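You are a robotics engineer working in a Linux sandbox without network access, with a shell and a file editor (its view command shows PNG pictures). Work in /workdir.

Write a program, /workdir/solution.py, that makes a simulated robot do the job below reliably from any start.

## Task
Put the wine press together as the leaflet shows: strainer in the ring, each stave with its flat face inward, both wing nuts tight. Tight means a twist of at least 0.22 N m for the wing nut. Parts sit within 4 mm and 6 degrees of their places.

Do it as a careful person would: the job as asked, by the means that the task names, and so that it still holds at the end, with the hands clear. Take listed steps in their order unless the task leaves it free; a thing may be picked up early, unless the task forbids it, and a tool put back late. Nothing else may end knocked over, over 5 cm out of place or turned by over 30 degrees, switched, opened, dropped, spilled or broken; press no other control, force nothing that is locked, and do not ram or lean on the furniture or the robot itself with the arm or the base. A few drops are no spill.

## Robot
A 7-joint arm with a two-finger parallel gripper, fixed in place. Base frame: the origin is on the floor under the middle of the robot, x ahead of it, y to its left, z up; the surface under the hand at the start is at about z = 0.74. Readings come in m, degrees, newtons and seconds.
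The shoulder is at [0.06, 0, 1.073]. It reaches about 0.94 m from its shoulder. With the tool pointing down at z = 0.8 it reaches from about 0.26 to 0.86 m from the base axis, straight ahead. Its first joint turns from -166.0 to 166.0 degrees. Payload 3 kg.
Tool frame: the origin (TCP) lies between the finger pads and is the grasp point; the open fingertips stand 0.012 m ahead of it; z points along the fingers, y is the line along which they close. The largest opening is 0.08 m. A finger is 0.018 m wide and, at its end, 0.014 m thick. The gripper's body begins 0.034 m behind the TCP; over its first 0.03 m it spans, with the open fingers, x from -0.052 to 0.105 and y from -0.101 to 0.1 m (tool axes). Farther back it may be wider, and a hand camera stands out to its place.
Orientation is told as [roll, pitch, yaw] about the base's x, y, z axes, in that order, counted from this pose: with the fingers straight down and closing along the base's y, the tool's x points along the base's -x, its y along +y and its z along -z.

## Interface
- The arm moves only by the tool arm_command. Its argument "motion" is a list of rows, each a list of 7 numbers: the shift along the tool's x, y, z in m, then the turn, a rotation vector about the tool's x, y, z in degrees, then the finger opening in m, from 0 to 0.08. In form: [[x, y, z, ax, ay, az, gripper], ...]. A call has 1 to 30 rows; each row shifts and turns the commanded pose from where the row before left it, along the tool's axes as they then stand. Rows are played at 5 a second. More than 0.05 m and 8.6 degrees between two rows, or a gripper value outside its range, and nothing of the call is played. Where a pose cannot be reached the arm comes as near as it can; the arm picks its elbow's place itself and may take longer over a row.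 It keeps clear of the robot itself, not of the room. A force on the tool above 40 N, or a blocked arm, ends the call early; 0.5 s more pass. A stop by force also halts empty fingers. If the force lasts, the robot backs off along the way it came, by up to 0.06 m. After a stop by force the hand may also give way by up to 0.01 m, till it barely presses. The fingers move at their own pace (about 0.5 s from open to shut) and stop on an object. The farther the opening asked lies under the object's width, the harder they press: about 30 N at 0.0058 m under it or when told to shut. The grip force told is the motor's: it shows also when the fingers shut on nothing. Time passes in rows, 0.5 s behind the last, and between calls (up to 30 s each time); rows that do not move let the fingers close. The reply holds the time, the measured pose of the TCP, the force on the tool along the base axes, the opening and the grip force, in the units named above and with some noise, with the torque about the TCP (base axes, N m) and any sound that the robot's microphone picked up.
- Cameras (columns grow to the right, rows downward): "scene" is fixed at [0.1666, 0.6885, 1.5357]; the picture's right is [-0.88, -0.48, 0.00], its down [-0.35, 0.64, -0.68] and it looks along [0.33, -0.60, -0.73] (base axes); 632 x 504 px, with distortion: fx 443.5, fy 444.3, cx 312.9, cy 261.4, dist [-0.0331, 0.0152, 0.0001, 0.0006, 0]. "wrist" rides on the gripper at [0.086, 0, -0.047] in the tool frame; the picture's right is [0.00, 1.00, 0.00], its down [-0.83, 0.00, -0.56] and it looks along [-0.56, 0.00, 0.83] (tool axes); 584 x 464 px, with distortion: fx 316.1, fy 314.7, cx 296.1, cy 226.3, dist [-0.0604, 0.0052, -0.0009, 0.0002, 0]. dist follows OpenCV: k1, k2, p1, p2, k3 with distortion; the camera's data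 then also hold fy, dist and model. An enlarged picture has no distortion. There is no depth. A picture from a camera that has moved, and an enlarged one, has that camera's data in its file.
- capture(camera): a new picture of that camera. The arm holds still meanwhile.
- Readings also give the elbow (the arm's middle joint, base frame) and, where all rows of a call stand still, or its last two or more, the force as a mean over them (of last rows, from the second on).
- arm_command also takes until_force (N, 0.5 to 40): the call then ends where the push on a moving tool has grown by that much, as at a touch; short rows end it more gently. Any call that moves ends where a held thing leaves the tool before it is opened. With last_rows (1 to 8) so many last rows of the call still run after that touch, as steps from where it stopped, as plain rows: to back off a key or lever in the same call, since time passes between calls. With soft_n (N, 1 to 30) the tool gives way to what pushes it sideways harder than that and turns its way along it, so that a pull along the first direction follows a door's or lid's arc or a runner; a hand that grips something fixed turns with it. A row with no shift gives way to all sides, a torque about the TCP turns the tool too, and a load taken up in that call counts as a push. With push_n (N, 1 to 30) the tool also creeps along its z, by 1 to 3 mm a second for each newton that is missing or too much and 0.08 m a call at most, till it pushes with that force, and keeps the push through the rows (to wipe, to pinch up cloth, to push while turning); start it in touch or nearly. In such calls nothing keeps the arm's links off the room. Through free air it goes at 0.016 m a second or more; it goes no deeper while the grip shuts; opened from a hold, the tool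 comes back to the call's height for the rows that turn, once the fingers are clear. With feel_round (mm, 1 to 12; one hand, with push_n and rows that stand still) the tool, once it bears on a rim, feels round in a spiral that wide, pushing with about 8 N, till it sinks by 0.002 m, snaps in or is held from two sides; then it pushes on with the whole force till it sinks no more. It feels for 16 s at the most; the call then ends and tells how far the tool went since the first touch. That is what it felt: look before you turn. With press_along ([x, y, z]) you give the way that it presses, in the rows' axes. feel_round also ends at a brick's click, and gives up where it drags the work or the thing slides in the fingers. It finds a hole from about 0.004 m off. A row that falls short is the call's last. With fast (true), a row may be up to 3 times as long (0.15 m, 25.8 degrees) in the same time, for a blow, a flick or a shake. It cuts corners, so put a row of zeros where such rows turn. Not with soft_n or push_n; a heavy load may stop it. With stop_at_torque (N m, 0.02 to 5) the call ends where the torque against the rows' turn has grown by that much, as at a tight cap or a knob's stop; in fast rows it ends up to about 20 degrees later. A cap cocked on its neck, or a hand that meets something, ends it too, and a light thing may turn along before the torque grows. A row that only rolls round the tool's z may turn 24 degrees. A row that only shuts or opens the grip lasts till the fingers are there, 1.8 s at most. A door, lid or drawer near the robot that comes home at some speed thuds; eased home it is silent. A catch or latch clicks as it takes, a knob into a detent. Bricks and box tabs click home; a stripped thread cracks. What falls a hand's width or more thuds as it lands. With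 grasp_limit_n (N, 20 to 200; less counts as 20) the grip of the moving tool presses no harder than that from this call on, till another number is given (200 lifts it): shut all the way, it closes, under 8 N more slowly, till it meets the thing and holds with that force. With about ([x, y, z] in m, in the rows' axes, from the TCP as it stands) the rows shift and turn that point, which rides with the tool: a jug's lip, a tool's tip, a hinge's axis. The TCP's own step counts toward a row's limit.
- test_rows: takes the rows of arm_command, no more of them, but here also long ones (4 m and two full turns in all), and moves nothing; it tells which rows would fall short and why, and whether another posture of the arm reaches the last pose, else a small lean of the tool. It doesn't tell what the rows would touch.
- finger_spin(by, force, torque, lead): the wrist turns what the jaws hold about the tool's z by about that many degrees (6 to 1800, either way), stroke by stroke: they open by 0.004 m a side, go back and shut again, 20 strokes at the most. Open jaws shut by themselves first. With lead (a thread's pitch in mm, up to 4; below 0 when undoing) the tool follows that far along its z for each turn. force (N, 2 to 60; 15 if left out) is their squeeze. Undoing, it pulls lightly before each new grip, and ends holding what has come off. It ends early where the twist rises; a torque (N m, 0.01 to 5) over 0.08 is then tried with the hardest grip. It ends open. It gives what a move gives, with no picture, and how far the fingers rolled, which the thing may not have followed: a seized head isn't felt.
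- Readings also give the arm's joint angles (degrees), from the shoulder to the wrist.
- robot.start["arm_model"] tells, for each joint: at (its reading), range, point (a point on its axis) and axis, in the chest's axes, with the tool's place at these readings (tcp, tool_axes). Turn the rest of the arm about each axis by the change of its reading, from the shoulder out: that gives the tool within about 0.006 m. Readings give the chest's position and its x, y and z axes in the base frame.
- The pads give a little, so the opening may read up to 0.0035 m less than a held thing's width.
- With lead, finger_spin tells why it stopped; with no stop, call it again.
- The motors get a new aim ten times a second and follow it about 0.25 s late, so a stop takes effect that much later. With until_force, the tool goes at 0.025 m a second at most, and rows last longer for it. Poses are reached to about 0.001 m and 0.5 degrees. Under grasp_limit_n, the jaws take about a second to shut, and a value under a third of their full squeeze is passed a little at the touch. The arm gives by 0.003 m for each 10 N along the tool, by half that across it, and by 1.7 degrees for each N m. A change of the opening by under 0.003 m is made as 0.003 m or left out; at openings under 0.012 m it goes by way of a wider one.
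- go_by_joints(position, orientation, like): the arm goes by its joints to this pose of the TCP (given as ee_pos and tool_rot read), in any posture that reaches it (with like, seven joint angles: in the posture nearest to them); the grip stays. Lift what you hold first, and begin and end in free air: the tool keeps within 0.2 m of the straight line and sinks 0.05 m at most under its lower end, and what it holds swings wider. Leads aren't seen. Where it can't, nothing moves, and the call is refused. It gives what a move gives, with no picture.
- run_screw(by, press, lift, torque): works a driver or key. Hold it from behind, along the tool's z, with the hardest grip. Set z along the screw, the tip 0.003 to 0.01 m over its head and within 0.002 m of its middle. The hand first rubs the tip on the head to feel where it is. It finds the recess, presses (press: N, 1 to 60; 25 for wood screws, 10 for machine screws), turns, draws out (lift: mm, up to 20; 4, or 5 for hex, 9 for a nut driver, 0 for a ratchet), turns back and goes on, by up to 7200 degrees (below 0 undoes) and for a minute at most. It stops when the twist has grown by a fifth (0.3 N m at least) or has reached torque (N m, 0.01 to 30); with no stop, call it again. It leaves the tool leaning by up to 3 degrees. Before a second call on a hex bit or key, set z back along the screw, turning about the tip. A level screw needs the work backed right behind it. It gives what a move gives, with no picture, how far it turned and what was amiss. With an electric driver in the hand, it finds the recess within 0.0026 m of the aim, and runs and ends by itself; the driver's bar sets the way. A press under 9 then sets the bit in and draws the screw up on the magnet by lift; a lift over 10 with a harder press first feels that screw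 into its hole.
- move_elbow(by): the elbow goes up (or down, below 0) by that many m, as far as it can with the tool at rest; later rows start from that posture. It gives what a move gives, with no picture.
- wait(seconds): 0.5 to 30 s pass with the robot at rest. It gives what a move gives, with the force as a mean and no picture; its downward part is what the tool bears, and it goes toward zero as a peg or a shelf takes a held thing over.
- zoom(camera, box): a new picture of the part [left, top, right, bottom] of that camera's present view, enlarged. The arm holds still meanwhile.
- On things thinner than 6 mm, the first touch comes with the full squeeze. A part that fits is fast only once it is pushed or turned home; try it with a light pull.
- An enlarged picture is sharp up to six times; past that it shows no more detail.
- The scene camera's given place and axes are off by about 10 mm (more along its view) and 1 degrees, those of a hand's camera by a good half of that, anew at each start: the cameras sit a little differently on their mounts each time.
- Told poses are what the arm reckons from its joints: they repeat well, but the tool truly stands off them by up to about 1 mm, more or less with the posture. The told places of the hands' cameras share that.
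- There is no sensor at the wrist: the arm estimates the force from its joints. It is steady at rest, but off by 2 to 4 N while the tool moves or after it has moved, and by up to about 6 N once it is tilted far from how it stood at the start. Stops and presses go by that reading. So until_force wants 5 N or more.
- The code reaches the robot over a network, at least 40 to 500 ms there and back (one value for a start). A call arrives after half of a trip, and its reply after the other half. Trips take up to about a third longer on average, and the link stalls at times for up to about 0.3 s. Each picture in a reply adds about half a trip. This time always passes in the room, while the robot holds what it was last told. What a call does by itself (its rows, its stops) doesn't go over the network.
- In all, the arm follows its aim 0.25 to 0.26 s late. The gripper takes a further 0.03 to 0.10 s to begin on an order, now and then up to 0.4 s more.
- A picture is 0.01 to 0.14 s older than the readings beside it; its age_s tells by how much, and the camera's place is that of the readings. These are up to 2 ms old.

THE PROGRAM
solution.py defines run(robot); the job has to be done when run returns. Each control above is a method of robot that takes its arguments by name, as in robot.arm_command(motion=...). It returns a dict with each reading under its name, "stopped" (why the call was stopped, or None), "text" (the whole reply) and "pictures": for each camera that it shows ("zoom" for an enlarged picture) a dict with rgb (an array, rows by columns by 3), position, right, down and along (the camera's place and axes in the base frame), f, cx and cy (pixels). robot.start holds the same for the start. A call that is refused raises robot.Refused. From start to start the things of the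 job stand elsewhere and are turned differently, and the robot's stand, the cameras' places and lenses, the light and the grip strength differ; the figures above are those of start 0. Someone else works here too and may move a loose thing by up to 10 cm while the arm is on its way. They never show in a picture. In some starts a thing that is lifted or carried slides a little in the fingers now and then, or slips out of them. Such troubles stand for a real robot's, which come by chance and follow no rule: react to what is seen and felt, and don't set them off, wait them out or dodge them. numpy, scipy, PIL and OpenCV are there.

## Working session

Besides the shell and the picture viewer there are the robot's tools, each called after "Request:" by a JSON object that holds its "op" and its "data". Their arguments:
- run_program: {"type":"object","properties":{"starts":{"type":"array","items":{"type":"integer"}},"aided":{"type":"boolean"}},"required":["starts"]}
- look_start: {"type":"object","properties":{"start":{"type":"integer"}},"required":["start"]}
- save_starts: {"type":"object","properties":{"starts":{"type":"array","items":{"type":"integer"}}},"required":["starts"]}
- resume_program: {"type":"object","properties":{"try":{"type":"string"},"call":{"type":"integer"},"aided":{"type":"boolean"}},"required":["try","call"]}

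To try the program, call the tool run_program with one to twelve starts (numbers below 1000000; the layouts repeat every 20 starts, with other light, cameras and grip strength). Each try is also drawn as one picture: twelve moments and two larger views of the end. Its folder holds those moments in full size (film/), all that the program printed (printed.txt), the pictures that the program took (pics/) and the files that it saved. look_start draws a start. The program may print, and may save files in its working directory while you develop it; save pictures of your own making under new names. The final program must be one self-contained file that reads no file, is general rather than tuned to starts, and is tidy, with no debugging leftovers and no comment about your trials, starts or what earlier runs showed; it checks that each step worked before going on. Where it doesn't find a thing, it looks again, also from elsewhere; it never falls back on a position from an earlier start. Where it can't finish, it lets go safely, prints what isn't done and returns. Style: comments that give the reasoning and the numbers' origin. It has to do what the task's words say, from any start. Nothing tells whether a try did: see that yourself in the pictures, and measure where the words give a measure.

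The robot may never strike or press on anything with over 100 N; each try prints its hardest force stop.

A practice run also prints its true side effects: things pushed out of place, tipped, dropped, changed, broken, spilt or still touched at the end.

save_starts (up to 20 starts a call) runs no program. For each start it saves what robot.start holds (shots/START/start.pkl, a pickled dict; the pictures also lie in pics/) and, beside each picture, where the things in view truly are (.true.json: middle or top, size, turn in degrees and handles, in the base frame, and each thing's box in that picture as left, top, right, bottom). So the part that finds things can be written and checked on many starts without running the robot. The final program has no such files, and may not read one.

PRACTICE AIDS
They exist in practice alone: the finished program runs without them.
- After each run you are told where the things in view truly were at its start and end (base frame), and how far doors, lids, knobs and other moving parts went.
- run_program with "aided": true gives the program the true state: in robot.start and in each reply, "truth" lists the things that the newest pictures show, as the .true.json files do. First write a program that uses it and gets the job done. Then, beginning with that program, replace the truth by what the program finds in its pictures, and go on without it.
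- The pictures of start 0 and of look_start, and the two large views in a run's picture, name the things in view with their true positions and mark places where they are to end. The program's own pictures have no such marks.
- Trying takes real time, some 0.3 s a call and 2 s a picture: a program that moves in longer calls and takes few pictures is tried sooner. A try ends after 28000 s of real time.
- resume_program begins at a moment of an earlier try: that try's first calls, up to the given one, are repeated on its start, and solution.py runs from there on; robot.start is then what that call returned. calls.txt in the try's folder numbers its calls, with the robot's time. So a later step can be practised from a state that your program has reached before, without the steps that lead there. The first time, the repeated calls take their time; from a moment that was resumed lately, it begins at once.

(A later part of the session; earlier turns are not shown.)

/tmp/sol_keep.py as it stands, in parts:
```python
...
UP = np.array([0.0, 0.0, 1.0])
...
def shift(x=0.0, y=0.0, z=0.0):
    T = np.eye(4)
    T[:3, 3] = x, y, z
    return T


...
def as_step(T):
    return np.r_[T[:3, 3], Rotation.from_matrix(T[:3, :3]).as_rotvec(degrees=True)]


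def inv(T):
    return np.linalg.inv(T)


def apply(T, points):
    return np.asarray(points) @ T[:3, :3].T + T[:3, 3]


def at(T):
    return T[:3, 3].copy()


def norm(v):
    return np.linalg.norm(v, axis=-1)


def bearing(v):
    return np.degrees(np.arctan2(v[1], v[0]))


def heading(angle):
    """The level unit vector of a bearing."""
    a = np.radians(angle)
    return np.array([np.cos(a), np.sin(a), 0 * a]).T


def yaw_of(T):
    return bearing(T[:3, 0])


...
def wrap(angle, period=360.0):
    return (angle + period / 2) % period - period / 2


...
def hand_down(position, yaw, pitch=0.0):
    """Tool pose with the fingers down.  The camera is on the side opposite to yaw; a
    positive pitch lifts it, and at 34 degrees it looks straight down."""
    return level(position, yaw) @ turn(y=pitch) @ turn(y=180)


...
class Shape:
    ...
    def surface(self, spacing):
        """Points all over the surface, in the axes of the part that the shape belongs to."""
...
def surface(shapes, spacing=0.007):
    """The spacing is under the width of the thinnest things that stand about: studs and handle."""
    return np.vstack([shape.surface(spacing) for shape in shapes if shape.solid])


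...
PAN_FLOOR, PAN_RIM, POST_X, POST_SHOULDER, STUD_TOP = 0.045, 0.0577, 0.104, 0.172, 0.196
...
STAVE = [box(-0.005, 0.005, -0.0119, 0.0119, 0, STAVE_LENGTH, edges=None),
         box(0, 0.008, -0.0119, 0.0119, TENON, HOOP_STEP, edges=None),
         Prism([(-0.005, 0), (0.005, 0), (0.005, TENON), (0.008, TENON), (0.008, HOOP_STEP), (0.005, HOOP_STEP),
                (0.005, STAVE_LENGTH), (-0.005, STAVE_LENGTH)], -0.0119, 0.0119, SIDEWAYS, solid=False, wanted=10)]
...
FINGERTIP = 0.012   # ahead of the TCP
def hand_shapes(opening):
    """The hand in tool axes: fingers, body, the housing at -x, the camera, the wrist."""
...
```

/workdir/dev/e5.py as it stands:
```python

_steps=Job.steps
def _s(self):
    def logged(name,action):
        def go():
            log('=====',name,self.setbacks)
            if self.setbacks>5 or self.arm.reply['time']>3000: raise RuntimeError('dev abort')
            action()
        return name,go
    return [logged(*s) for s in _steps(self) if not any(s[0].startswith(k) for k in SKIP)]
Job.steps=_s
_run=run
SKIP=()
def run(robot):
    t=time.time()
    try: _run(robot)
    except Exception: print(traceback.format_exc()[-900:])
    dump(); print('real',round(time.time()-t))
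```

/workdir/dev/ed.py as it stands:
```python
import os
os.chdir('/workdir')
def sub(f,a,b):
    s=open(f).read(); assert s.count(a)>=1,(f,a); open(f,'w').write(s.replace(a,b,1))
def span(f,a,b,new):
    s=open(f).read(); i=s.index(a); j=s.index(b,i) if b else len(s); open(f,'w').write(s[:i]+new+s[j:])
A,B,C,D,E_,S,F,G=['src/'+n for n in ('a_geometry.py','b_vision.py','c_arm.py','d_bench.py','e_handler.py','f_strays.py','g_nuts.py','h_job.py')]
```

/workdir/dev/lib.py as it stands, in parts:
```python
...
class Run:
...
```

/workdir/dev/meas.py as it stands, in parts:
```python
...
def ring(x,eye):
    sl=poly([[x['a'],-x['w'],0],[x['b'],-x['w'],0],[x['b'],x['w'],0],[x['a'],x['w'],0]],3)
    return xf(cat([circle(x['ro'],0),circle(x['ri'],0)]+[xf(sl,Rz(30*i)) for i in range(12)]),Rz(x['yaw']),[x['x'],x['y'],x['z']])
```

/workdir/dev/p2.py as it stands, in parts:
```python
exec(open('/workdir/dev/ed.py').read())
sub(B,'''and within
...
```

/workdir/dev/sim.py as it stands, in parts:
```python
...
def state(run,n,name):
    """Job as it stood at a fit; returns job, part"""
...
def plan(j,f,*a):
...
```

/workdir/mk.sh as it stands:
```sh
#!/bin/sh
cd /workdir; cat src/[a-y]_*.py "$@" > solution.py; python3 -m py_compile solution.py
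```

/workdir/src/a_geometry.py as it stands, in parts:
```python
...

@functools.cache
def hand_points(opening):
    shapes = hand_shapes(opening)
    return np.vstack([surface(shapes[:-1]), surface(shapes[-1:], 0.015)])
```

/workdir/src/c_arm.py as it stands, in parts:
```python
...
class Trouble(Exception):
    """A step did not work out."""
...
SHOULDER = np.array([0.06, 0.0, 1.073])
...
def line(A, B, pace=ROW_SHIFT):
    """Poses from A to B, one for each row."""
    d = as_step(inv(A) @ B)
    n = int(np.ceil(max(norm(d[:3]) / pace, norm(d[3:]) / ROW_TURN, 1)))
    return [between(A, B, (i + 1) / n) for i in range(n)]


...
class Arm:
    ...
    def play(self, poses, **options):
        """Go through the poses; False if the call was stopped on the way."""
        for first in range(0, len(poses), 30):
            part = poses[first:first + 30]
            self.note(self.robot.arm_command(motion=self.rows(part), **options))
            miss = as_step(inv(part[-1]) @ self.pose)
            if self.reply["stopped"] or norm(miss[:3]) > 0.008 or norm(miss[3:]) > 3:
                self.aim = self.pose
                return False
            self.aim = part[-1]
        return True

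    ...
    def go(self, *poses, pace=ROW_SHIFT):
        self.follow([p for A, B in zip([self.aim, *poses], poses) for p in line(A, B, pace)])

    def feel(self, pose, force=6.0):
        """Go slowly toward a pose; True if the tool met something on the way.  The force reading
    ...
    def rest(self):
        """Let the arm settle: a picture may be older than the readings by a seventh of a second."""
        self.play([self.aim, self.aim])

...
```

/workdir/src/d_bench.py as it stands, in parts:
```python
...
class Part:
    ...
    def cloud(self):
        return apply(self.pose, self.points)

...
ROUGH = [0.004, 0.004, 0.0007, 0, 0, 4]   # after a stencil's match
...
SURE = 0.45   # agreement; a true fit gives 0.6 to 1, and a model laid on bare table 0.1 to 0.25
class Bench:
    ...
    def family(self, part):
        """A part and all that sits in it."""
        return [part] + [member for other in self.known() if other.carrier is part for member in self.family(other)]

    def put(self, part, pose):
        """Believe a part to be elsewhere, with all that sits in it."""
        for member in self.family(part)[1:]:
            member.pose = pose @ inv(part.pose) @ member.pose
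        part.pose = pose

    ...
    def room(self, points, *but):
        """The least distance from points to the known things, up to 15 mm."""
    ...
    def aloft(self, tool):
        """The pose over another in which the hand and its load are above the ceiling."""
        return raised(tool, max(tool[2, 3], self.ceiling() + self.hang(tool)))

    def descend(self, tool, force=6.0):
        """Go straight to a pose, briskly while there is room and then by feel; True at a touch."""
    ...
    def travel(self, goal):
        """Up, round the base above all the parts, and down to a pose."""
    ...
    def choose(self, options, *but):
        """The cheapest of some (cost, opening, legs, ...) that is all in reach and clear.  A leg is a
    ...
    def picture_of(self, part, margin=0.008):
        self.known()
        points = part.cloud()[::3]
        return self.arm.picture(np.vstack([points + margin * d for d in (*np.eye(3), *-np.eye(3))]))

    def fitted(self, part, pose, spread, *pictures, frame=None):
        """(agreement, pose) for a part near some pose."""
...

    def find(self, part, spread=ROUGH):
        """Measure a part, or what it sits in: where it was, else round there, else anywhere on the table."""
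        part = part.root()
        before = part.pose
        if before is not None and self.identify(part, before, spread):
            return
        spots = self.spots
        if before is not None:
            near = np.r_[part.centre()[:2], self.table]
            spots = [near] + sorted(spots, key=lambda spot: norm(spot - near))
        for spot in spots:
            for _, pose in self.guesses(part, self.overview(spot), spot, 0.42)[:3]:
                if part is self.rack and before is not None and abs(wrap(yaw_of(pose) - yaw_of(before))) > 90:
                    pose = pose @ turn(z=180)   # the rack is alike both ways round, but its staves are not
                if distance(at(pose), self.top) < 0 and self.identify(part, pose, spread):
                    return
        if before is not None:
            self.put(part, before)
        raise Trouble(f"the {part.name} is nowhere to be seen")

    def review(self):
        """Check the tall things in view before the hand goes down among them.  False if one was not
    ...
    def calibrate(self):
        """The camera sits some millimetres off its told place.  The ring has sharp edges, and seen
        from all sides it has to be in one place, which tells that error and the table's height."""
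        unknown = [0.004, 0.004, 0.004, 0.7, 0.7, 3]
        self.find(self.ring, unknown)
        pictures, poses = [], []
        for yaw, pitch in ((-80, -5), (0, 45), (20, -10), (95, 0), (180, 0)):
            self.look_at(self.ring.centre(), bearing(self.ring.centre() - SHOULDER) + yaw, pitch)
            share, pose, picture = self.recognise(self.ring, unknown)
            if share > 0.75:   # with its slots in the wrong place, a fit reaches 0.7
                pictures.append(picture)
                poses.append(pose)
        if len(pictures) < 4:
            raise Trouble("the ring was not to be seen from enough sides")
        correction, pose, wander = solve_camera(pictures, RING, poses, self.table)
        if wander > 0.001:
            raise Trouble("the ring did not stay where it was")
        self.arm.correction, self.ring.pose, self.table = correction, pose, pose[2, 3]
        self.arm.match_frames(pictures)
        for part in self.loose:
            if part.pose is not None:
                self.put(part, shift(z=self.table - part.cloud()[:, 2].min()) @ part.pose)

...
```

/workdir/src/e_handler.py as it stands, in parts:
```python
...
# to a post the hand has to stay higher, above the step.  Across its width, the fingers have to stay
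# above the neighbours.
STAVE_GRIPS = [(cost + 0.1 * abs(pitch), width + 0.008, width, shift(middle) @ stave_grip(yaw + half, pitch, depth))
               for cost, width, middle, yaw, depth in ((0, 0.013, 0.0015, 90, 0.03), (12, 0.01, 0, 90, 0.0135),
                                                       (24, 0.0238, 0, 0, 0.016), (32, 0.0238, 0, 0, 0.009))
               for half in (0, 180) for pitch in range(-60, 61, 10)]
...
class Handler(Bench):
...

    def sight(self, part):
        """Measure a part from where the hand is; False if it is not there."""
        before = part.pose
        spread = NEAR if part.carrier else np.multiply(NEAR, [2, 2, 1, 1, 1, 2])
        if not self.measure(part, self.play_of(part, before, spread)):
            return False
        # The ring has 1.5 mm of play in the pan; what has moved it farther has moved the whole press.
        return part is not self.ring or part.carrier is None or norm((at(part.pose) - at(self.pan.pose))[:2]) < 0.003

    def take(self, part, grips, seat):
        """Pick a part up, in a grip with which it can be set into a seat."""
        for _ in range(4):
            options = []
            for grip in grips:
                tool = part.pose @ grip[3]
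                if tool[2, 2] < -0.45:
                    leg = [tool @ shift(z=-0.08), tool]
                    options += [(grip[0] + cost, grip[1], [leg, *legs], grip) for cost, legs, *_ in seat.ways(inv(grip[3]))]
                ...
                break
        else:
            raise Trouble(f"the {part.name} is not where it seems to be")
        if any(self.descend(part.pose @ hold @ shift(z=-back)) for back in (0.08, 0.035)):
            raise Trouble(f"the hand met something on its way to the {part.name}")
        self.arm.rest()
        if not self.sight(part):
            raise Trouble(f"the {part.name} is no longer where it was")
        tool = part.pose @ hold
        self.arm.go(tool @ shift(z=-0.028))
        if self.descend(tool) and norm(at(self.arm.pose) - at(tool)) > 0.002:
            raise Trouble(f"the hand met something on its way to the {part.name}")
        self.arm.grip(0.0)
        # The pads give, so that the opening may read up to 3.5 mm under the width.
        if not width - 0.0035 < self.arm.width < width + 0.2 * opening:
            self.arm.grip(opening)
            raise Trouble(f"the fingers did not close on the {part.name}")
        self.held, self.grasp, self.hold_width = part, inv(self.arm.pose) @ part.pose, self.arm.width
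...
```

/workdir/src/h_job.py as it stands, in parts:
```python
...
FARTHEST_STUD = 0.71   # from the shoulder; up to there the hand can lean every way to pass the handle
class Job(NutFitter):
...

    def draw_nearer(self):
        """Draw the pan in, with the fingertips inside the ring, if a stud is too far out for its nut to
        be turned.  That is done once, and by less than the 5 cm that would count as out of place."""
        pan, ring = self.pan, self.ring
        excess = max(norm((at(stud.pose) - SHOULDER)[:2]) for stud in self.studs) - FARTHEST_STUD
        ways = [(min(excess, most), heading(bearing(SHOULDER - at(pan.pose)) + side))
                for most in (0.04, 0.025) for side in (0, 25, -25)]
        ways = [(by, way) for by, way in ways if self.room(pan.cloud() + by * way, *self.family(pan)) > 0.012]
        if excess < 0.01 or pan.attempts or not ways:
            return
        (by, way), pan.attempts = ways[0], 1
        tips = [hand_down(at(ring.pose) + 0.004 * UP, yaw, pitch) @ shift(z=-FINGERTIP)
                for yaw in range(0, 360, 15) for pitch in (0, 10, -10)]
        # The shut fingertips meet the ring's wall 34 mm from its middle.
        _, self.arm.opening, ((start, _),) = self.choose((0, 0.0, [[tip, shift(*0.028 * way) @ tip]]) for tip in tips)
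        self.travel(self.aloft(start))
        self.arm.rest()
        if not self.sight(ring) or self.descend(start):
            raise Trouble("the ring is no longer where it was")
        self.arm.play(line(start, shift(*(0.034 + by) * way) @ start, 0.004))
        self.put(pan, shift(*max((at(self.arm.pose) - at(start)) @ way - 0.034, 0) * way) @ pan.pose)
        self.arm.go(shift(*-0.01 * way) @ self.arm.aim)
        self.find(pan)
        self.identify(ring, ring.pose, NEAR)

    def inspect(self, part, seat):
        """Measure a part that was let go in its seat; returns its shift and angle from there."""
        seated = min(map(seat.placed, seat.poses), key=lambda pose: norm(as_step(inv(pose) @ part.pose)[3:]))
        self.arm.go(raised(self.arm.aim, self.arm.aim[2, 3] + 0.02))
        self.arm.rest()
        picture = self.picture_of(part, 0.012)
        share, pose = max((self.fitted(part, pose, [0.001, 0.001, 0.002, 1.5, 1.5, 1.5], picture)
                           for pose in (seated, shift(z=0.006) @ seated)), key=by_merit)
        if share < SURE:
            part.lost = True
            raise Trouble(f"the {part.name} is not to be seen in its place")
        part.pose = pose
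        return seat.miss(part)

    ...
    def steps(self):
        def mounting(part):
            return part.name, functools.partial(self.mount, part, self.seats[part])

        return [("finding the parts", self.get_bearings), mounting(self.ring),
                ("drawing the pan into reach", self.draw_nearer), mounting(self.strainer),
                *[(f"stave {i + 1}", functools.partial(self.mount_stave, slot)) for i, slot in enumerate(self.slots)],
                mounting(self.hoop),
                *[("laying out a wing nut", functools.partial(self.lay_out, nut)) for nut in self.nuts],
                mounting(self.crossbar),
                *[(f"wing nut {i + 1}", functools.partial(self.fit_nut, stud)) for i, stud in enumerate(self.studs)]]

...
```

```bash
cd /workdir; cat > /tmp/p.py <<'E'
exec(open('/workdir/dev/ed.py').read())
sub(C,'''            miss = as_step(inv(part[-1]) @ self.pose)
            if self.reply["stopped"] or norm(miss[:3]) > 0.008 or norm(miss[3:]) > 3:
''','''            # The arm gives by up to 0.4 mm a newton; what is more than that was out of reach.
            miss = as_step(inv(part[-1]) @ self.pose)
            if self.reply["stopped"] or norm(miss[:3]) > 0.008 + 0.0004 * norm(self.force) or norm(miss[3:]) > 3:
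''')
sub(D,'''            if share > 0.75:   # with its slots in the wrong place, a fit reaches 0.7
''','''            if share > SURE and abs(wrap(yaw_of(pose) - yaw_of(self.ring.pose), 30)) < 3:   # the slots agree
''')
sub(A,'''@functools.cache
def hand_points(opening):
    shapes = hand_shapes(opening)
    return np.vstack([surface(shapes[:-1]), surface(shapes[-1:], 0.015)])
''','''@functools.cache
def finger_points(opening):
    return surface(hand_shapes(opening)[:4])


@functools.cache
def hand_points(opening):
    shapes = hand_shapes(opening)
    return np.vstack([finger_points(opening), surface(shapes[4:-1]), surface(shapes[-1:], 0.015)])
''')
span(E_,"    def take(self, part, grips, seat):","        tool = part.pose @ hold\n",'''    def choose_grip(self, part, grips, seat):
        """A grip in which the fingers close on nothing but the part, and with which it can be set into a seat."""
        options = []
        for grip in grips:
            cost, opening, width, hold = grip
            tool = part.pose @ hold
            if tool[2, 2] < -0.45 and self.room(apply(tool, finger_points(width)), part) > 0.001:
                leg = [tool @ shift(z=-0.08), tool]
                options += [(cost + more, opening, [leg, *legs], grip) for more, legs, *_ in seat.ways(inv(hold))]
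        return self.choose(options, part)[3]

    def take(self, part, grips, seat):
        """Pick a part up for a seat."""
        obscure = False   # it is in its place, but does not show well from where the hand comes
        for _ in range(4):
            _, opening, width, hold = self.choose_grip(part, grips, seat)
            self.arm.opening = opening
            self.travel(self.aloft(part.pose @ hold @ shift(z=-0.08)))
            self.arm.rest()
            here, before = self.arm.aim, part.cloud()
            if not self.review():
                continue
            if self.arm.aim is not here:
                self.travel(here)
                self.arm.rest()
            if not (self.sight(part) or obscure):
                self.find(part)
                obscure = norm(part.cloud() - before).max() < 0.003
            elif norm(part.cloud() - before).max() < 0.006:
                break
        else:
            raise Trouble(f"the {part.name} is not where it seems to be")
        if any(self.descend(part.pose @ hold @ shift(z=-back)) for back in (0.08, 0.035)):
            raise Trouble(f"the hand met something on its way to the {part.name}")
        self.arm.rest()
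        if not (self.sight(part) or obscure):
            raise Trouble(f"the {part.name} is no longer where it was")
''')
sub(E_,'''# above the neighbours.
''','''# above the neighbours, and they keep to one side where another stave leans on it.
''')
sub(E_,'''(24, 0.0238, 0, 0, 0.016), (32, 0.0238, 0, 0, 0.009))''','''(24, 0.0238, 0, 0, 0.016), (32, 0.0238, 0, 0, 0.009),
                                                       (45, 0.0238, 0.006, 0, 0.012), (45, 0.0238, -0.006, 0, 0.012))''')
sub(S,'''    def find(self, part, spread=ROUGH):
        if part.shapes is not STAVE:''','''    def sight(self, part):
        """One picture can tell that a stray stave is still there, but cannot improve on the three that found it."""
        if part.shapes is not STAVE or part.carrier:
            return super().sight(part)
        return self.fitted(part, part.pose, [0.0007] * 3 + [0.7] * 3, self.picture_of(part))[0] > SURE

    def find(self, part, spread=ROUGH):
        if part.shapes is not STAVE:''')
span(G,"    def draw_nearer(self):","    def inspect(",'''    def draw_nearer(self):
        """Draw the empty pan in by its rim if a stud is too far out for its nut to be turned.  That is done
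        once, by less than the 5 cm that would count as out of place, and not over any other part."""
        pan = self.pan
        excess = max(norm((at(stud.pose) - SHOULDER)[:2]) for stud in self.studs) - FARTHEST_STUD
        shadow = pan.cloud() * [1, 1, 0] + UP * (self.table + 0.003)
        ways = [(min(excess, most), heading(bearing(SHOULDER - at(pan.pose)) + side))
                for most in (0.04, 0.025) for side in (0, 15, -15, 30, -30)]
        ways = [(by, way) for by, way in ways if self.room(shadow + by * way, *self.family(pan)) > 0.006]
        if excess < 0.01 or pan.attempts or not ways:
            return
        by, way = ways[0]
        tips = [hand_down(at(pan.pose) + (PAN_FLOOR + 0.004) * UP + 0.05 * way, yaw, pitch) @ shift(z=-FINGERTIP)
                for yaw in range(0, 360, 15) for pitch in (0, 10, -10, 20, -20)]
        # The fingertips meet the rim 25 mm on, where the hand still has to be clear of the posts.
        _, self.arm.opening, ((start,), _) = self.choose((0, 0.0, [[tip], [shift(*0.025 * way + 0.015 * UP) @ tip]])
                                                         for tip in tips)
        self.travel(self.aloft(start))
        self.arm.rest()
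        if not self.review() or self.descend(start) or not self.arm.feel(shift(*0.03 * way) @ start):
            raise Trouble("the pan is no longer where it was")
        pan.attempts, touch = 1, self.arm.aim
        self.arm.play(line(touch, shift(*(by + 0.004) * way) @ touch, 0.004))   # the arm gives by 4 mm or more
        self.put(pan, shift(*(at(self.arm.pose) - at(touch)) * [1, 1, 0]) @ pan.pose)
        self.arm.go(shift(*-0.015 * way) @ self.arm.aim)
        self.find(pan)

''')
sub(G,'''        return [("finding the parts", self.get_bearings), mounting(self.ring),
                ("drawing the pan into reach", self.draw_nearer), mounting(self.strainer),
''','''        return [("finding the parts", self.get_bearings), ("drawing the pan into reach", self.draw_nearer),
                mounting(self.ring), mounting(self.strainer),
''')
E
python3 /tmp/p.py; ./mk.sh; cat dev/sim.py dev/t24.py | head -120
```

```text
from lib import *
import time
class FA(Arm):
    def __init__(s,pose,width):
        s.pose=s.aim=pose; s.width=width; s.opening=.03; s.asked=0
        s.mount=np.eye(4); s.mount[:3,:3]=np.array([[0,1,0],[-.83,0,-.56],[-.56,0,.83]]).T; s.mount[:3,3]=.086,0,-.047
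    def reaches(s,p): s.asked+=1; return True
def state(run,n,name):
    """Job as it stood at a fit; returns job, part"""
    R=Run(run); f=[f for f in R.fits if f[0]==n and f[1]==name][-1]
    j=Job(FA(f[5],f[6])); pool=j.loose+j.staves+j.studs
    def give(nm,T):
        p=next(p for p in pool if p.name==nm and p.pose is None); p.pose=T; return p
    part=give(name,f[2])
    for nm,T in f[8]: give(nm,T)
    j.table=j.pan.pose[2,3]
    ps=[loadpic(x,np.zeros(6)) for x in R.files[:4]]
    from t4 import screen
    [screen(p) for p in ps]; views=[(p,p.eye*[1,1,0]+[0,0,.74]) for p in ps[:3]]
    j.tint=np.median(np.vstack([(lambda c,s,_:chroma(c[s]))(*flat_view(p,s,.15,.01)) for p,s in views]),0)
    j.map_table(views,bearing(ps[1].eye-SHOULDER)); j.look_at=lambda *a:None; j.arm.picture=lambda:ps[3]; j.map_stands(ps[:3]); del j.look_at,j.arm.picture
    return j,part
class Done(Exception): pass
def plan(j,f,*a):
    ch=j.choose
    def c(o,*b):
        o=list(o); t=time.time()
        try: r=ch(o,*b)
        except Stuck: print('  stuck',len(o),round(time.time()-t,1)); raise Done
        print('  options',len(o),round(time.time()-t,1),'s cost',round(r[0]),'open',r[1],[polar(l[-1])[[1,3,4,5]].round(2).tolist() for l in r[2]]); j.last=r; raise Done
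    j.choose=c
    try: f(*a)
    except Done: pass
    del j.choose
from sim import *
import io, contextlib as cl
j,p=state('034_start15',249,'wing nut')
for s in j.studs: s.carrier=j.pan
for q in j.known():
    if norm((q.centre()-j.pan.centre())[:2])<.125 and q is not j.pan: q.carrier=j.pan
    elif q is not j.pan: q.pose=None
j.fixtures=[]
def opts(nut,raises,back,leans):
    for half, lean, way, raise_ in itertools.product((0, 180), leans, range(0, 360, 30),raises):
        hand = turn(*lean * heading(way)) @ hand_down([0, 0, 0], yaw_of(nut.pose) + half - 90 + 32 + 0.4 * lean)
        tool = shift(*at(nut.pose) + (0.016+raise_) * UP) @ hand @ shift(z=-0.004)
        yield (0.2 * lean+3000*raise_, 0.054, [[tool @ shift(z=-back), tool]],raise_)
P0=j.pan.pose
for r,d in eval(sys.argv[1]):
    stud=j.studs[0]; b=40
    pose=level((SHOULDER+r*heading(b))*[1,1,0]+[0,0,j.table],b+d)@shift(-POST_X)
    if apply(inv(j.pan.pose),at(p.pose))[0]<0: pose=pose@turn(z=180)
    j.put(j.pan,pose)
    row=[]
    for yaw in range(0,180,15):
        p.pose=level(at(p.pose),yaw+b)
        try: x=j.choose(opts(p,(0,.004,.008),.03,range(0,48,8)),p); row.append(f'{x[3]*1e3:.0f}/{norm(polar(x[2][0][1])[4:]):.0f}')
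        except Stuck: row.append('-')
    print(r,d,round(polar(p.pose)[1],3),row,flush=True)
```

```bash
cd /workdir; cat > dev/t31.py <<'E'
from sim import *
import pickle
R=Run('035_start15'); 
n=[f[0] for f in R.fits if f[1]=='ring' and not f[7] and len(f[8])>15][0]
j,p=state('035_start15',n,'ring')
for s in j.studs: s.carrier=j.pan
pan=j.pan; shadow=pan.cloud()*[1,1,0]+UP*(j.table+.003)
for by in (.04,.025):
  for side in (0,15,-15,30,-30):
    way=heading(bearing(SHOULDER-at(pan.pose))+side); print(by,side,round(j.room(shadow+by*way,*j.family(pan)),4))
plan(j,j.draw_nearer)
E
cd dev; python3 t31.py
```

```text
0.04 0 0.005
0.04 15 0.0058
0.04 -15 0.0069
0.04 30 0.0067
0.04 -30 0.0118
0.025 0 0.015
0.025 15 0.015
0.025 -15 0.015
0.025 30 0.0129
0.025 -30 0.015Traceback (most recent call last):
  File "/workdir/dev/t31.py", line 11, in <module>
    plan(j,j.draw_nearer)
    ~~~~^^^^^^^^^^^^^^^^^
  File "/workdir/dev/sim.py", line 32, in plan
    try: f(*a)
         ~^^^^
  File "/workdir/src/h_job.py", line 37, in draw_nearer
    excess = max(norm((at(stud.pose) - SHOULDER)[:2]) for stud in self.studs) - FARTHEST_STUD
             ~~~^^^^^^^^^^^^^^^^^^^^^^^^^^^^^^^^^^^^^^^^^^^^^^^^^^^^^^^^^^^^^
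  File "/workdir/src/h_job.py", line 37, in <genexpr>
    excess = max(norm((at(stud.pose) - SHOULDER)[:2]) for stud in self.studs) - FARTHEST_STUD
                       ~~^^^^^^^^^^^
  File "/workdir/src/a_geometry.py", line 65, in at
    return T[:3, 3].copy()
           ~^^^^^^^
TypeError: 'NoneType' object is not subscriptable
```

```bash
cd /workdir; sed -i 's/self.setbacks>5 or self.arm.reply\[.time.\]>3000/self.setbacks>5 or self.arm.reply["time"]>2700/' dev/e5.py; ./mk.sh dev/dbg.py dev/e5.py
```

```text
(no output)
```

Request:
{"op": "run_program", "data": {"starts": [15,9,11,12,13,16,17,18,8]}}

```text
start 15: the program ran to its end; ended at 1534 s after 1174 calls; force stops 0; side effects: none; picture: runs/036_start15/film.png
truly, at the start (base frame, m): press pan middle [0.592, 0.445, 0.838], turned 46.0 degrees; stave ring middle [0.421, 0.298, 0.75], turned 39.0 degrees; round strainer middle [0.533, 0.175, 0.756], turned -175.0 degrees; oak stave middle [0.612, 0.257, 0.798], turned -135.0 degrees; oak stave middle [0.652, 0.217, 0.798], turned -135.0 degrees; oak stave middle [0.691, 0.178, 0.798], turned -135.0 degrees; oak stave middle [0.731, 0.138, 0.798], turned -135.0 degrees; oak stave middle [0.649, 0.294, 0.798], turned -135.0 degrees; oak stave middle [0.689, 0.254, 0.798], turned -135.0 degrees; oak stave middle [0.728, 0.214, 0.798], turned -135.0 degrees; oak stave middle [0.768, 0.175, 0.798], turned -135.0 degrees; oak stave middle [0.686, 0.331, 0.798], turned -135.0 degrees; oak stave middle [0.725, 0.291, 0.798], turned -135.0 degrees; oak stave middle [0.765, 0.251, 0.798], turned -135.0 degrees; oak stave middle [0.804, 0.211, 0.798], turned -135.0 degrees; basket hoop middle [0.086, 0.627, 0.749], turned -25.0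 degrees
truly, at the end (base frame, m): press pan middle [0.571, 0.443, 0.838], turned 45.0 degrees; stave ring middle [0.563, 0.451, 0.795], turned 45.0 degrees; round strainer middle [0.563, 0.451, 0.801], turned -161.0 degrees; oak stave middle [0.619, 0.436, 0.842], turned -15.0 degrees; oak stave middle [0.604, 0.41, 0.842], turned -46.0 degrees; oak stave middle [0.577, 0.394, 0.842], turned -76.0 degrees; oak stave middle [0.506, 0.436, 0.842], turned -165.0 degrees; oak stave middle [0.547, 0.395, 0.842], turned -106.0 degrees; oak stave middle [0.521, 0.41, 0.842], turned -136.0 degrees; oak stave middle [0.506, 0.467, 0.842], turned 164.0 degrees; oak stave middle [0.578, 0.507, 0.842], turned 75.0 degrees; oak stave middle [0.522, 0.493, 0.842], turned 135.0 degrees; oak stave middle [0.548, 0.508, 0.842], turned 104.0 degrees; oak stave middle [0.604, 0.493, 0.842], turned 45.0 degrees; oak stave middle [0.619, 0.466, 0.842], turned 15.0 degrees; basket hoop middle [0.563, 0.451, 0.887], turned -70.0 degrees
stave 10: the arm did not get to its aim (stopped in row 11: the held thing left the tool; the commanded pose is now the measured one)
wing nut 1: the arm did not get to its aim (stopped in row 12: the held thing left the tool; the commanded pose is now the measured one)
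The wine press is assembled.
real 1713

start 9: the program ran to its end; ended at 1434 s after 1081 calls; force stops 0; side effects: none; picture: runs/036_start9/film.png
truly, at the start (base frame, m): press pan middle [0.565, 0.097, 0.838], turned -93.0 degrees; stave ring middle [0.45, 0.336, 0.75], turned -114.0 degrees; round strainer middle [0.355, -0.248, 0.756], turned -134.0 degrees; oak stave middle [0.563, -0.14, 0.798], turned -143.0 degrees; oak stave middle [0.597, -0.185, 0.798], turned -143.0 degrees; oak stave middle [0.631, -0.229, 0.798], turned -143.0 degrees; oak stave middle [0.664, -0.274, 0.798], turned -143.0 degrees; oak stave middle [0.604, -0.109, 0.798], turned -143.0 degrees; oak stave middle [0.638, -0.153, 0.798], turned -143.0 degrees; oak stave middle [0.672, -0.198, 0.798], turned -143.0 degrees; oak stave middle [0.706, -0.243, 0.798], turned -143.0 degrees; oak stave middle [0.646, -0.077, 0.798], turned -143.0 degrees; oak stave middle [0.68, -0.122, 0.798], turned -143.0 degrees; oak stave middle [0.713, -0.167, 0.798], turned -143.0 degrees; oak stave middle [0.747, -0.211, 0.798], turned -143.0 degrees; basket hoop middle [0.418, 0.58, 0.749], turned 59.0 degrees
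truly, at the end (base frame, m): press pan middle [0.564, 0.097, 0.838], turned -92.0 degrees; stave ring middle [0.576, 0.096, 0.795], turned -153.0 degrees; round strainer middle [0.576, 0.097, 0.801], turned -72.0 degrees; oak stave middle [0.602, 0.044, 0.842], turned -63.0 degrees; oak stave middle [0.544, 0.047, 0.842], turned -123.0 degrees; oak stave middle [0.527, 0.127, 0.842], turned 147.0 degrees; oak stave middle [0.608, 0.145, 0.842], turned 57.0 degrees; oak stave middle [0.573, 0.037, 0.842], turned -93.0 degrees; oak stave middle [0.517, 0.098, 0.842], turned 177.0 degrees; oak stave middle [0.579, 0.154, 0.842], turned 87.0 degrees; oak stave middle [0.634, 0.093, 0.842], turned -3.0 degrees; oak stave middle [0.524, 0.069, 0.842], turned -153.0 degrees; oak stave middle [0.549, 0.148, 0.842], turned 117.0 degrees; oak stave middle [0.628, 0.122, 0.842], turned 28.0 degrees; oak stave middle [0.625, 0.064, 0.842], turned -33.0 degrees; basket hoop middle [0.575, 0.097, 0.888], turned 25.0 degrees
laying out a wing nut: the arm did not get to its aim (stopped in row 3: the held thing left the tool; the commanded pose is now the measured one)
laying out a wing nut: it found no way there; nothing moved
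wing nut 2: the arm did not get to its aim (out of reach)
The wine press is assembled.
real 1652

start 11: the program ran to its end; ended at 2580 s after 1860 calls; force stops 0; side effects: none; picture: runs/036_start11/film.png
truly, at the start (base frame, m): press pan middle [0.335, 0.39, 0.838], turned 132.0 degrees; stave ring middle [0.084, 0.487, 0.75], turned -53.0 degrees; round strainer middle [0.472, 0.5, 0.756], turned -40.0 degrees; oak stave middle [0.523, 0.258, 0.798], turned -119.0 degrees; oak stave middle [0.572, 0.231, 0.798], turned -119.0 degrees; oak stave middle [0.621, 0.204, 0.798], turned -119.0 degrees; oak stave middle [0.67, 0.177, 0.798], turned -119.0 degrees; oak stave middle [0.548, 0.303, 0.798], turned -119.0 degrees; oak stave middle [0.597, 0.276, 0.798], turned -119.0 degrees; oak stave middle [0.646, 0.249, 0.798], turned -119.0 degrees; oak stave middle [0.695, 0.223, 0.798], turned -119.0 degrees; oak stave middle [0.573, 0.349, 0.798], turned -119.0 degrees; oak stave middle [0.622, 0.322, 0.798], turned -119.0 degrees; oak stave middle [0.671, 0.295, 0.798], turned -119.0 degrees; oak stave middle [0.72, 0.268, 0.798], turned -119.0 degrees; basket hoop middle [-0.059, 0.661, 0.749], turned -144.0 degrees
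truly, at the end (base frame, m): press pan middle [0.336, 0.391, 0.838], turned 132.0 degrees; stave ring middle [0.328, 0.383, 0.795], turned -78.0 degrees; round strainer middle [0.328, 0.383, 0.801], turned -27.0 degrees; oak stave middle [0.31, 0.328, 0.842], turned -108.0 degrees; oak stave middle [0.285, 0.344, 0.842], turned -138.0 degrees; oak stave middle [0.272, 0.401, 0.842], turned 162.0 degrees; oak stave middle [0.346, 0.439, 0.842], turned 73.0 degrees; oak stave middle [0.271, 0.371, 0.842], turned -168.0 degrees; oak stave middle [0.289, 0.426, 0.842], turned 132.0 degrees; oak stave middle [0.367, 0.34, 0.842], turned -48.0 degrees; oak stave middle [0.385, 0.395, 0.842], turned 12.0 degrees; oak stave middle [0.316, 0.44, 0.842], turned 102.0 degrees; oak stave middle [0.371, 0.423, 0.842], turned 42.0 degrees; oak stave middle [0.34, 0.326, 0.842], turned -77.0 degrees; oak stave middle [0.384, 0.365, 0.842], turned -18.0 degrees; basket hoop middle [0.327, 0.384, 0.887], turned 169.0 degrees
stave 2: the arm did not get to its aim (stopped in row 4: the held thing left the tool; the commanded pose is now the measured one)
stave 2: the arm did not get to its aim (stopped in row 3: the held thing left the tool; the commanded pose is now the measured one)
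stave 2: the stave is nowhere to be seen
stave 4: the hand met something on its way to the stave
stave 11: the arm did not get to its aim (stopped in row 3: the held thing left the tool; the commanded pose is now the measured one)
wing nut 2: the arm did not get to its aim (out of reach)
wing nut 2: the arm did not get to its aim (out of reach)
wing nut 2: the arm did not get to its aim (out of reach)
wing nut 2: the arm did not get to its aim (out of reach)
The wine press is assembled.
real 2633

start 12: the program ran to its end; ended at 535 s after 390 calls; force stops 4, the hardest at 103 N; side effects: press stave is still touched; picture: runs/036_start12/film.png
truly, at the start (base frame, m): press pan middle [0.51, -0.054, 0.838], turned 0.0 degrees; stave ring middle [0.39, 0.172, 0.75], turned -78.0 degrees; round strainer middle [0.414, -0.261, 0.756], turned 86.0 degrees; oak stave middle [0.572, -0.258, 0.798], turned -161.0 degrees; oak stave middle [0.59, -0.311, 0.798], turned -161.0 degrees; oak stave middle [0.607, -0.364, 0.798], turned -161.0 degrees; oak stave middle [0.625, -0.417, 0.798], turned -161.0 degrees; oak stave middle [0.621, -0.241, 0.798], turned -161.0 degrees; oak stave middle [0.639, -0.294, 0.798], turned -161.0 degrees; oak stave middle [0.657, -0.348, 0.798], turned -161.0 degrees; oak stave middle [0.674, -0.401, 0.798], turned -161.0 degrees; oak stave middle [0.67, -0.225, 0.798], turned -161.0 degrees; oak stave middle [0.688, -0.278, 0.798], turned -161.0 degrees; oak stave middle [0.706, -0.331, 0.798], turned -161.0 degrees; oak stave middle [0.724, -0.384, 0.798], turned -161.0 degrees; basket hoop middle [0.447, 0.426, 0.749], turned 150.0 degrees
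truly, at the end (base frame, m): press pan middle [0.51, -0.054, 0.838], turned 0.0 degrees; stave ring middle [0.51, -0.043, 0.795], turned -121.0 degrees; round strainer middle [0.511, -0.043, 0.801], turned 116.0 degrees; oak stave middle [0.572, -0.258, 0.798], turned -161.0 degrees; oak stave middle [0.59, -0.311, 0.798], turned -161.0 degrees; oak stave middle [0.608, -0.364, 0.798], turned -161.0 degrees; oak stave middle [0.541, 0.006, 0.842], turned 59.0 degrees; oak stave middle [0.621, -0.241, 0.798], turned -161.0 degrees; oak stave middle [0.639, -0.294, 0.798], turned -161.0 degrees; oak stave middle [0.309, 0.34, 0.823], turned 60.0 degrees; oak stave middle [0.569, -0.044, 0.842], turned -1.0 degrees; oak stave middle [0.67, -0.225, 0.798], turned -161.0 degrees; oak stave middle [0.688, -0.278, 0.798], turned -161.0 degrees; oak stave middle [0.562, -0.015, 0.842], turned 30.0 degrees; oak stave middle [0.56, -0.073, 0.842], turned -31.0 degrees; basket hoop middle [0.447, 0.426, 0.749], turned 150.0 degrees
stave 5: the stave met something on its way down
stave 5: the stave met something on its way down
stave 5: the arm did not get to its aim (stopped in row 10: the force on the tool passed its limit at 103 N (the readings are from after the stop); the commanded pose is now the measured one)
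stave 5: the arm did not get to its aim (stopped in row 10: the force on the tool passed its limit at 42 N (the readings are from after the stop); the commanded pose is now the measured one)
stave 5: the stave met something on its way down
stave 5: the arm did not get to its aim (stopped in row 10: the force on the tool passed its limit at 55 N (the readings are from after the stop); the commanded pose is now the measured one)
stave 5: the arm did not get to its aim (stopped in row 10: the force on the tool passed its limit at 60 N (the readings are from after the stop); the commanded pose is now the measured one)
Traceback (most recent call last):
  File "solution.py", line 2264, in run
    try: _run(robot)
         ~~~~^^^^^^^
  File "solution.py", line 2182, in run
    undone = list(itertools.dropwhile(lambda step: job.persist(*step), job.steps()))
  File "solution.py", line 2182, in <lambda>
    undone = list(itertools.dropwhile(lambda step: job.persist(*step), job.steps()))
                                                   ~~~~~~~~~~~^^^^^^^
  File "solution.py", line 2161, in persist
    action()
    ~~~~~~^^
  File "solution.py", line 2255, in go
    if self.setbacks>5 or self.arm.reply["time"]>2700: raise RuntimeError('dev abort')
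                                                       ^^^^^^^^^^^^^^^^^^^^^^^^^^^^^^^
RuntimeError: dev abort

real 619

start 13: the program ran to its end; ended at 2300 s after 1562 calls; force stops 0; side effects: none; picture: runs/036_start13/film.png
truly, at the start (base frame, m): press pan middle [0.304, 0.428, 0.838], turned -47.0 degrees; stave ring middle [0.046, 0.54, 0.75], turned -34.0 degrees; round strainer middle [0.389, 0.219, 0.756], turned -50.0 degrees; oak stave middle [0.468, 0.288, 0.798], turned -131.0 degrees; oak stave middle [0.511, 0.252, 0.798], turned -131.0 degrees; oak stave middle [0.553, 0.215, 0.798], turned -131.0 degrees; oak stave middle [0.595, 0.179, 0.798], turned -131.0 degrees; oak stave middle [0.502, 0.328, 0.798], turned -131.0 degrees; oak stave middle [0.545, 0.291, 0.798], turned -131.0 degrees; oak stave middle [0.587, 0.254, 0.798], turned -131.0 degrees; oak stave middle [0.629, 0.218, 0.798], turned -131.0 degrees; oak stave middle [0.536, 0.367, 0.798], turned -131.0 degrees; oak stave middle [0.578, 0.33, 0.798], turned -131.0 degrees; oak stave middle [0.621, 0.294, 0.798], turned -131.0 degrees; oak stave middle [0.663, 0.257, 0.798], turned -131.0 degrees; basket hoop middle [-0.119, 0.686, 0.749], turned -162.0 degrees
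truly, at the end (base frame, m): press pan middle [0.304, 0.428, 0.838], turned -47.0 degrees; stave ring middle [0.313, 0.435, 0.795], turned -77.0 degrees; round strainer middle [0.313, 0.436, 0.801], turned 24.0 degrees; oak stave middle [0.297, 0.379, 0.842], turned -107.0 degrees; oak stave middle [0.271, 0.395, 0.842], turned -137.0 degrees; oak stave middle [0.257, 0.421, 0.842], turned -167.0 degrees; oak stave middle [0.327, 0.378, 0.842], turned -76.0 degrees; oak stave middle [0.257, 0.451, 0.842], turned 163.0 degrees; oak stave middle [0.273, 0.478, 0.842], turned 134.0 degrees; oak stave middle [0.299, 0.492, 0.842], turned 103.0 degrees; oak stave middle [0.356, 0.475, 0.842], turned 44.0 degrees; oak stave middle [0.33, 0.491, 0.842], turned 74.0 degrees; oak stave middle [0.37, 0.449, 0.842], turned 13.0 degrees; oak stave middle [0.353, 0.393, 0.842], turned -47.0 degrees; basket hoop middle [0.314, 0.435, 0.887], turned 152.0 degrees; press crossbar middle [0.313, 0.436, 0.943], turned -47.0 degrees
strainer: the strainer is no longer where it was
stave 1: the arm did not get to its aim (stopped in row 4: the held thing left the tool; the commanded pose is now the measured one)
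stave 7: the arm did not get to its aim (stopped in row 4: the held thing left the tool; the commanded pose is now the measured one)
stave 8: the arm did not get to its aim (stopped in row 9: the held thing left the tool; the commanded pose is now the measured one)
stave 8: the stave is nowhere to be seen
laying out a wing nut: the arm did not get to its aim (stopped in row 24: the held thing left the tool; the commanded pose is now the measured one)
The wine press is assembled.
real 2238

start 16: the program ran to its end; ended at 1613 s after 1107 calls; force stops 0; side effects: none; picture: runs/036_start16/film.png
truly, at the start (base frame, m): press pan middle [0.4, 0.445, 0.838], turned -133.0 degrees; stave ring middle [0.16, 0.532, 0.75], turned 48.0 degrees; round strainer middle [0.446, 0.192, 0.756], turned -81.0 degrees; oak stave middle [0.555, 0.29, 0.798], turned -137.0 degrees; oak stave middle [0.593, 0.249, 0.798], turned -137.0 degrees; oak stave middle [0.631, 0.208, 0.798], turned -137.0 degrees; oak stave middle [0.669, 0.167, 0.798], turned -137.0 degrees; oak stave middle [0.593, 0.326, 0.798], turned -137.0 degrees; oak stave middle [0.631, 0.284, 0.798], turned -137.0 degrees; oak stave middle [0.669, 0.243, 0.798], turned -137.0 degrees; oak stave middle [0.707, 0.202, 0.798], turned -137.0 degrees; oak stave middle [0.631, 0.361, 0.798], turned -137.0 degrees; oak stave middle [0.669, 0.32, 0.798], turned -137.0 degrees; oak stave middle [0.707, 0.279, 0.798], turned -137.0 degrees; oak stave middle [0.745, 0.237, 0.798], turned -137.0 degrees; basket hoop middle [0.028, 0.651, 0.749], turned 123.0 degrees
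truly, at the end (base frame, m): press pan middle [0.4, 0.445, 0.838], turned -133.0 degrees; stave ring middle [0.41, 0.436, 0.795], turned 48.0 degrees; round strainer middle [0.409, 0.437, 0.801], turned -65.0 degrees; oak stave middle [0.453, 0.397, 0.842], turned -43.0 degrees; oak stave middle [0.428, 0.38, 0.842], turned -73.0 degrees; oak stave middle [0.398, 0.379, 0.842], turned -103.0 degrees; oak stave middle [0.354, 0.419, 0.842], turned -163.0 degrees; oak stave middle [0.371, 0.393, 0.842], turned -132.0 degrees; oak stave middle [0.353, 0.449, 0.842], turned 168.0 degrees; oak stave middle [0.367, 0.476, 0.842], turned 138.0 degrees; oak stave middle [0.423, 0.493, 0.842], turned 77.0 degrees; oak stave middle [0.393, 0.492, 0.842], turned 108.0 degrees; oak stave middle [0.449, 0.479, 0.842], turned 48.0 degrees; oak stave middle [0.466, 0.454, 0.842], turned 17.0 degrees; oak stave middle [0.467, 0.424, 0.842], turned -12.0 degrees; basket hoop middle [0.41, 0.436, 0.887], turned 81.0 degrees
laying out a wing nut: the wing nut is no longer where it was
The wine press is assembled.
real 1748

start 17: the program ran to its end; ended at 1286 s after 1014 calls; force stops 0; side effects: none; picture: runs/036_start17/film.png
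truly, at the start (base frame, m): press pan middle [0.395, 0.423, 0.838], turned -54.0 degrees; stave ring middle [0.129, 0.472, 0.75], turned 51.0 degrees; round strainer middle [0.463, 0.17, 0.756], turned -8.0 degrees; oak stave middle [0.563, 0.228, 0.798], turned -114.0 degrees; oak stave middle [0.614, 0.205, 0.798], turned -114.0 degrees; oak stave middle [0.665, 0.182, 0.798], turned -114.0 degrees; oak stave middle [0.716, 0.158, 0.798], turned -114.0 degrees; oak stave middle [0.585, 0.275, 0.798], turned -114.0 degrees; oak stave middle [0.636, 0.252, 0.798], turned -114.0 degrees; oak stave middle [0.687, 0.229, 0.798], turned -114.0 degrees; oak stave middle [0.738, 0.206, 0.798], turned -114.0 degrees; oak stave middle [0.606, 0.323, 0.798], turned -114.0 degrees; oak stave middle [0.657, 0.299, 0.798], turned -114.0 degrees; oak stave middle [0.708, 0.276, 0.798], turned -114.0 degrees; oak stave middle [0.759, 0.253, 0.798], turned -114.0 degrees; basket hoop middle [-0.016, 0.628, 0.749], turned 20.0 degrees
truly, at the end (base frame, m): press pan middle [0.395, 0.423, 0.838], turned -54.0 degrees; stave ring middle [0.406, 0.43, 0.795], turned -23.0 degrees; round strainer middle [0.406, 0.43, 0.801], turned 28.0 degrees; oak stave middle [0.382, 0.376, 0.842], turned -114.0 degrees; oak stave middle [0.359, 0.394, 0.842], turned -144.0 degrees; oak stave middle [0.371, 0.476, 0.842], turned 127.0 degrees; oak stave middle [0.464, 0.437, 0.842], turned 7.0 degrees; oak stave middle [0.348, 0.423, 0.842], turned -174.0 degrees; oak stave middle [0.352, 0.452, 0.842], turned 157.0 degrees; oak stave middle [0.429, 0.483, 0.842], turned 67.0 degrees; oak stave middle [0.441, 0.383, 0.842], turned -53.0 degrees; oak stave middle [0.399, 0.488, 0.842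], turned 97.0 degrees; oak stave middle [0.452, 0.464, 0.842], turned 37.0 degrees; oak stave middle [0.413, 0.371, 0.842], turned -84.0 degrees; basket hoop middle [0.405, 0.43, 0.887], turned -32.0 degrees; press crossbar middle [0.405, 0.432, 0.943], turned -54.0 degrees
The wine press is assembled.
real 1545

start 18: the program ran to its end; ended at 944 s after 764 calls; force stops 0; side effects: none; picture: runs/036_start18/film.png
truly, at the start (base frame, m): press pan middle [0.373, 0.427, 0.838], turned -130.0 degrees; stave ring middle [0.224, 0.568, 0.75], turned -46.0 degrees; round strainer middle [0.491, 0.603, 0.756], turned 21.0 degrees; oak stave middle [0.454, 0.279, 0.798], turned -133.0 degrees; oak stave middle [0.496, 0.241, 0.798], turned -133.0 degrees; oak stave middle [0.537, 0.203, 0.798], turned -133.0 degrees; oak stave middle [0.578, 0.165, 0.798], turned -133.0 degrees; oak stave middle [0.49, 0.317, 0.798], turned -133.0 degrees; oak stave middle [0.531, 0.28, 0.798], turned -133.0 degrees; oak stave middle [0.572, 0.242, 0.798], turned -133.0 degrees; oak stave middle [0.613, 0.204, 0.798], turned -133.0 degrees; oak stave middle [0.525, 0.356, 0.798], turned -133.0 degrees; oak stave middle [0.566, 0.318, 0.798], turned -133.0 degrees; oak stave middle [0.607, 0.28, 0.798], turned -133.0 degrees; oak stave middle [0.648, 0.242, 0.798], turned -133.0 degrees; basket hoop middle [0.044, 0.66, 0.749], turned -13.0 degrees
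truly, at the end (base frame, m): press pan middle [0.373, 0.427, 0.838], turned -130.0 degrees; press crossbar middle [0.162, 0.811, 0.803], turned 148.0 degrees; wing nut middle [0.663, 0.026, 0.752], turned -30.0 degrees; stave rack middle [0.553, 0.262, 0.75], turned -43.0 degrees
crossbar: no pose of the hand is both in reach and clear
crossbar: no pose of the hand is both in reach and clear
crossbar: no pose of the hand is both in reach and clear
crossbar: no pose of the hand is both in reach and clear
crossbar: no pose of the hand is both in reach and clear
crossbar: no pose of the hand is both in reach and clear
Traceback (most recent call last):
  File "solution.py", line 2264, in run
    try: _run(robot)
         ~~~~^^^^^^^
  File "solution.py", line 2182, in run
    undone = list(itertools.dropwhile(lambda step: job.persist(*step), job.steps()))
  File "solution.py", line 2182, in <lambda>
    undone = list(itertools.dropwhile(lambda step: job.persist(*step), job.steps()))
                                                   ~~~~~~~~~~~^^^^^^^
  File "solution.py", line 2161, in persist
    action()
    ~~~~~~^^
  File "solution.py", line 2255, in go
    if self.setbacks>5 or self.arm.reply["time"]>2700: raise RuntimeError('dev abort')
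                                                       ^^^^^^^^^^^^^^^^^^^^^^^^^^^^^^^
RuntimeError: dev abort

real 1036

start 8: the program ran to its end; ended at 1387 s after 1042 calls; force stops 0; side effects: none; picture: runs/036_start8/film.png
truly, at the start (base frame, m): press pan middle [0.374, 0.428, 0.838], turned 21.0 degrees; stave ring middle [0.144, 0.559, 0.75], turned 50.0 degrees; round strainer middle [0.473, 0.169, 0.756], turned 178.0 degrees; oak stave middle [0.539, 0.279, 0.798], turned -121.0 degrees; oak stave middle [0.587, 0.251, 0.798], turned -121.0 degrees; oak stave middle [0.635, 0.222, 0.798], turned -121.0 degrees; oak stave middle [0.684, 0.194, 0.798], turned -121.0 degrees; oak stave middle [0.566, 0.324, 0.798], turned -121.0 degrees; oak stave middle [0.614, 0.296, 0.798], turned -121.0 degrees; oak stave middle [0.662, 0.267, 0.798], turned -121.0 degrees; oak stave middle [0.71, 0.239, 0.798], turned -121.0 degrees; oak stave middle [0.592, 0.369, 0.798], turned -121.0 degrees; oak stave middle [0.64, 0.34, 0.798], turned -121.0 degrees; oak stave middle [0.688, 0.312, 0.798], turned -121.0 degrees; oak stave middle [0.737, 0.283, 0.798], turned -121.0 degrees; basket hoop middle [-0.038, 0.701, 0.749], turned -11.0 degrees
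truly, at the end (base frame, m): press pan middle [0.374, 0.428, 0.838], turned 21.0 degrees; stave ring middle [0.37, 0.439, 0.795], turned 21.0 degrees; round strainer middle [0.37, 0.439, 0.801], turned -162.0 degrees; oak stave middle [0.392, 0.385, 0.842], turned -69.0 degrees; oak stave middle [0.362, 0.381, 0.842], turned -99.0 degrees; oak stave middle [0.316, 0.418, 0.842], turned -158.0 degrees; oak stave middle [0.349, 0.493, 0.842], turned 111.0 degrees; oak stave middle [0.334, 0.393, 0.842], turned -128.0 degrees; oak stave middle [0.313, 0.448, 0.842], turned 171.0 degrees; oak stave middle [0.379, 0.497, 0.842], turned 81.0 degrees; oak stave middle [0.325, 0.476, 0.842], turned 141.0 degrees; oak stave middle [0.407, 0.484, 0.842], turned 52.0 degrees; oak stave middle [0.416, 0.403, 0.842], turned -38.0 degrees; basket hoop middle [0.37, 0.439, 0.887], turned -59.0 degrees; press crossbar middle [0.369, 0.44, 0.943], turned 21.0 degrees; wing nut middle [0.272, 0.402, 0.938], turned 93.0 degrees
hoop: the arm did not get to its aim (stopped in row 11: the held thing left the tool; the commanded pose is now the measured one)
laying out a wing nut: the arm did not get to its aim (stopped in row 4: the held thing left the tool; the commanded pose is now the measured one)
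The wine press is assembled.
real 1607
```

```bash
cd /workdir; ./mk.sh
```

```text
(no output)
```

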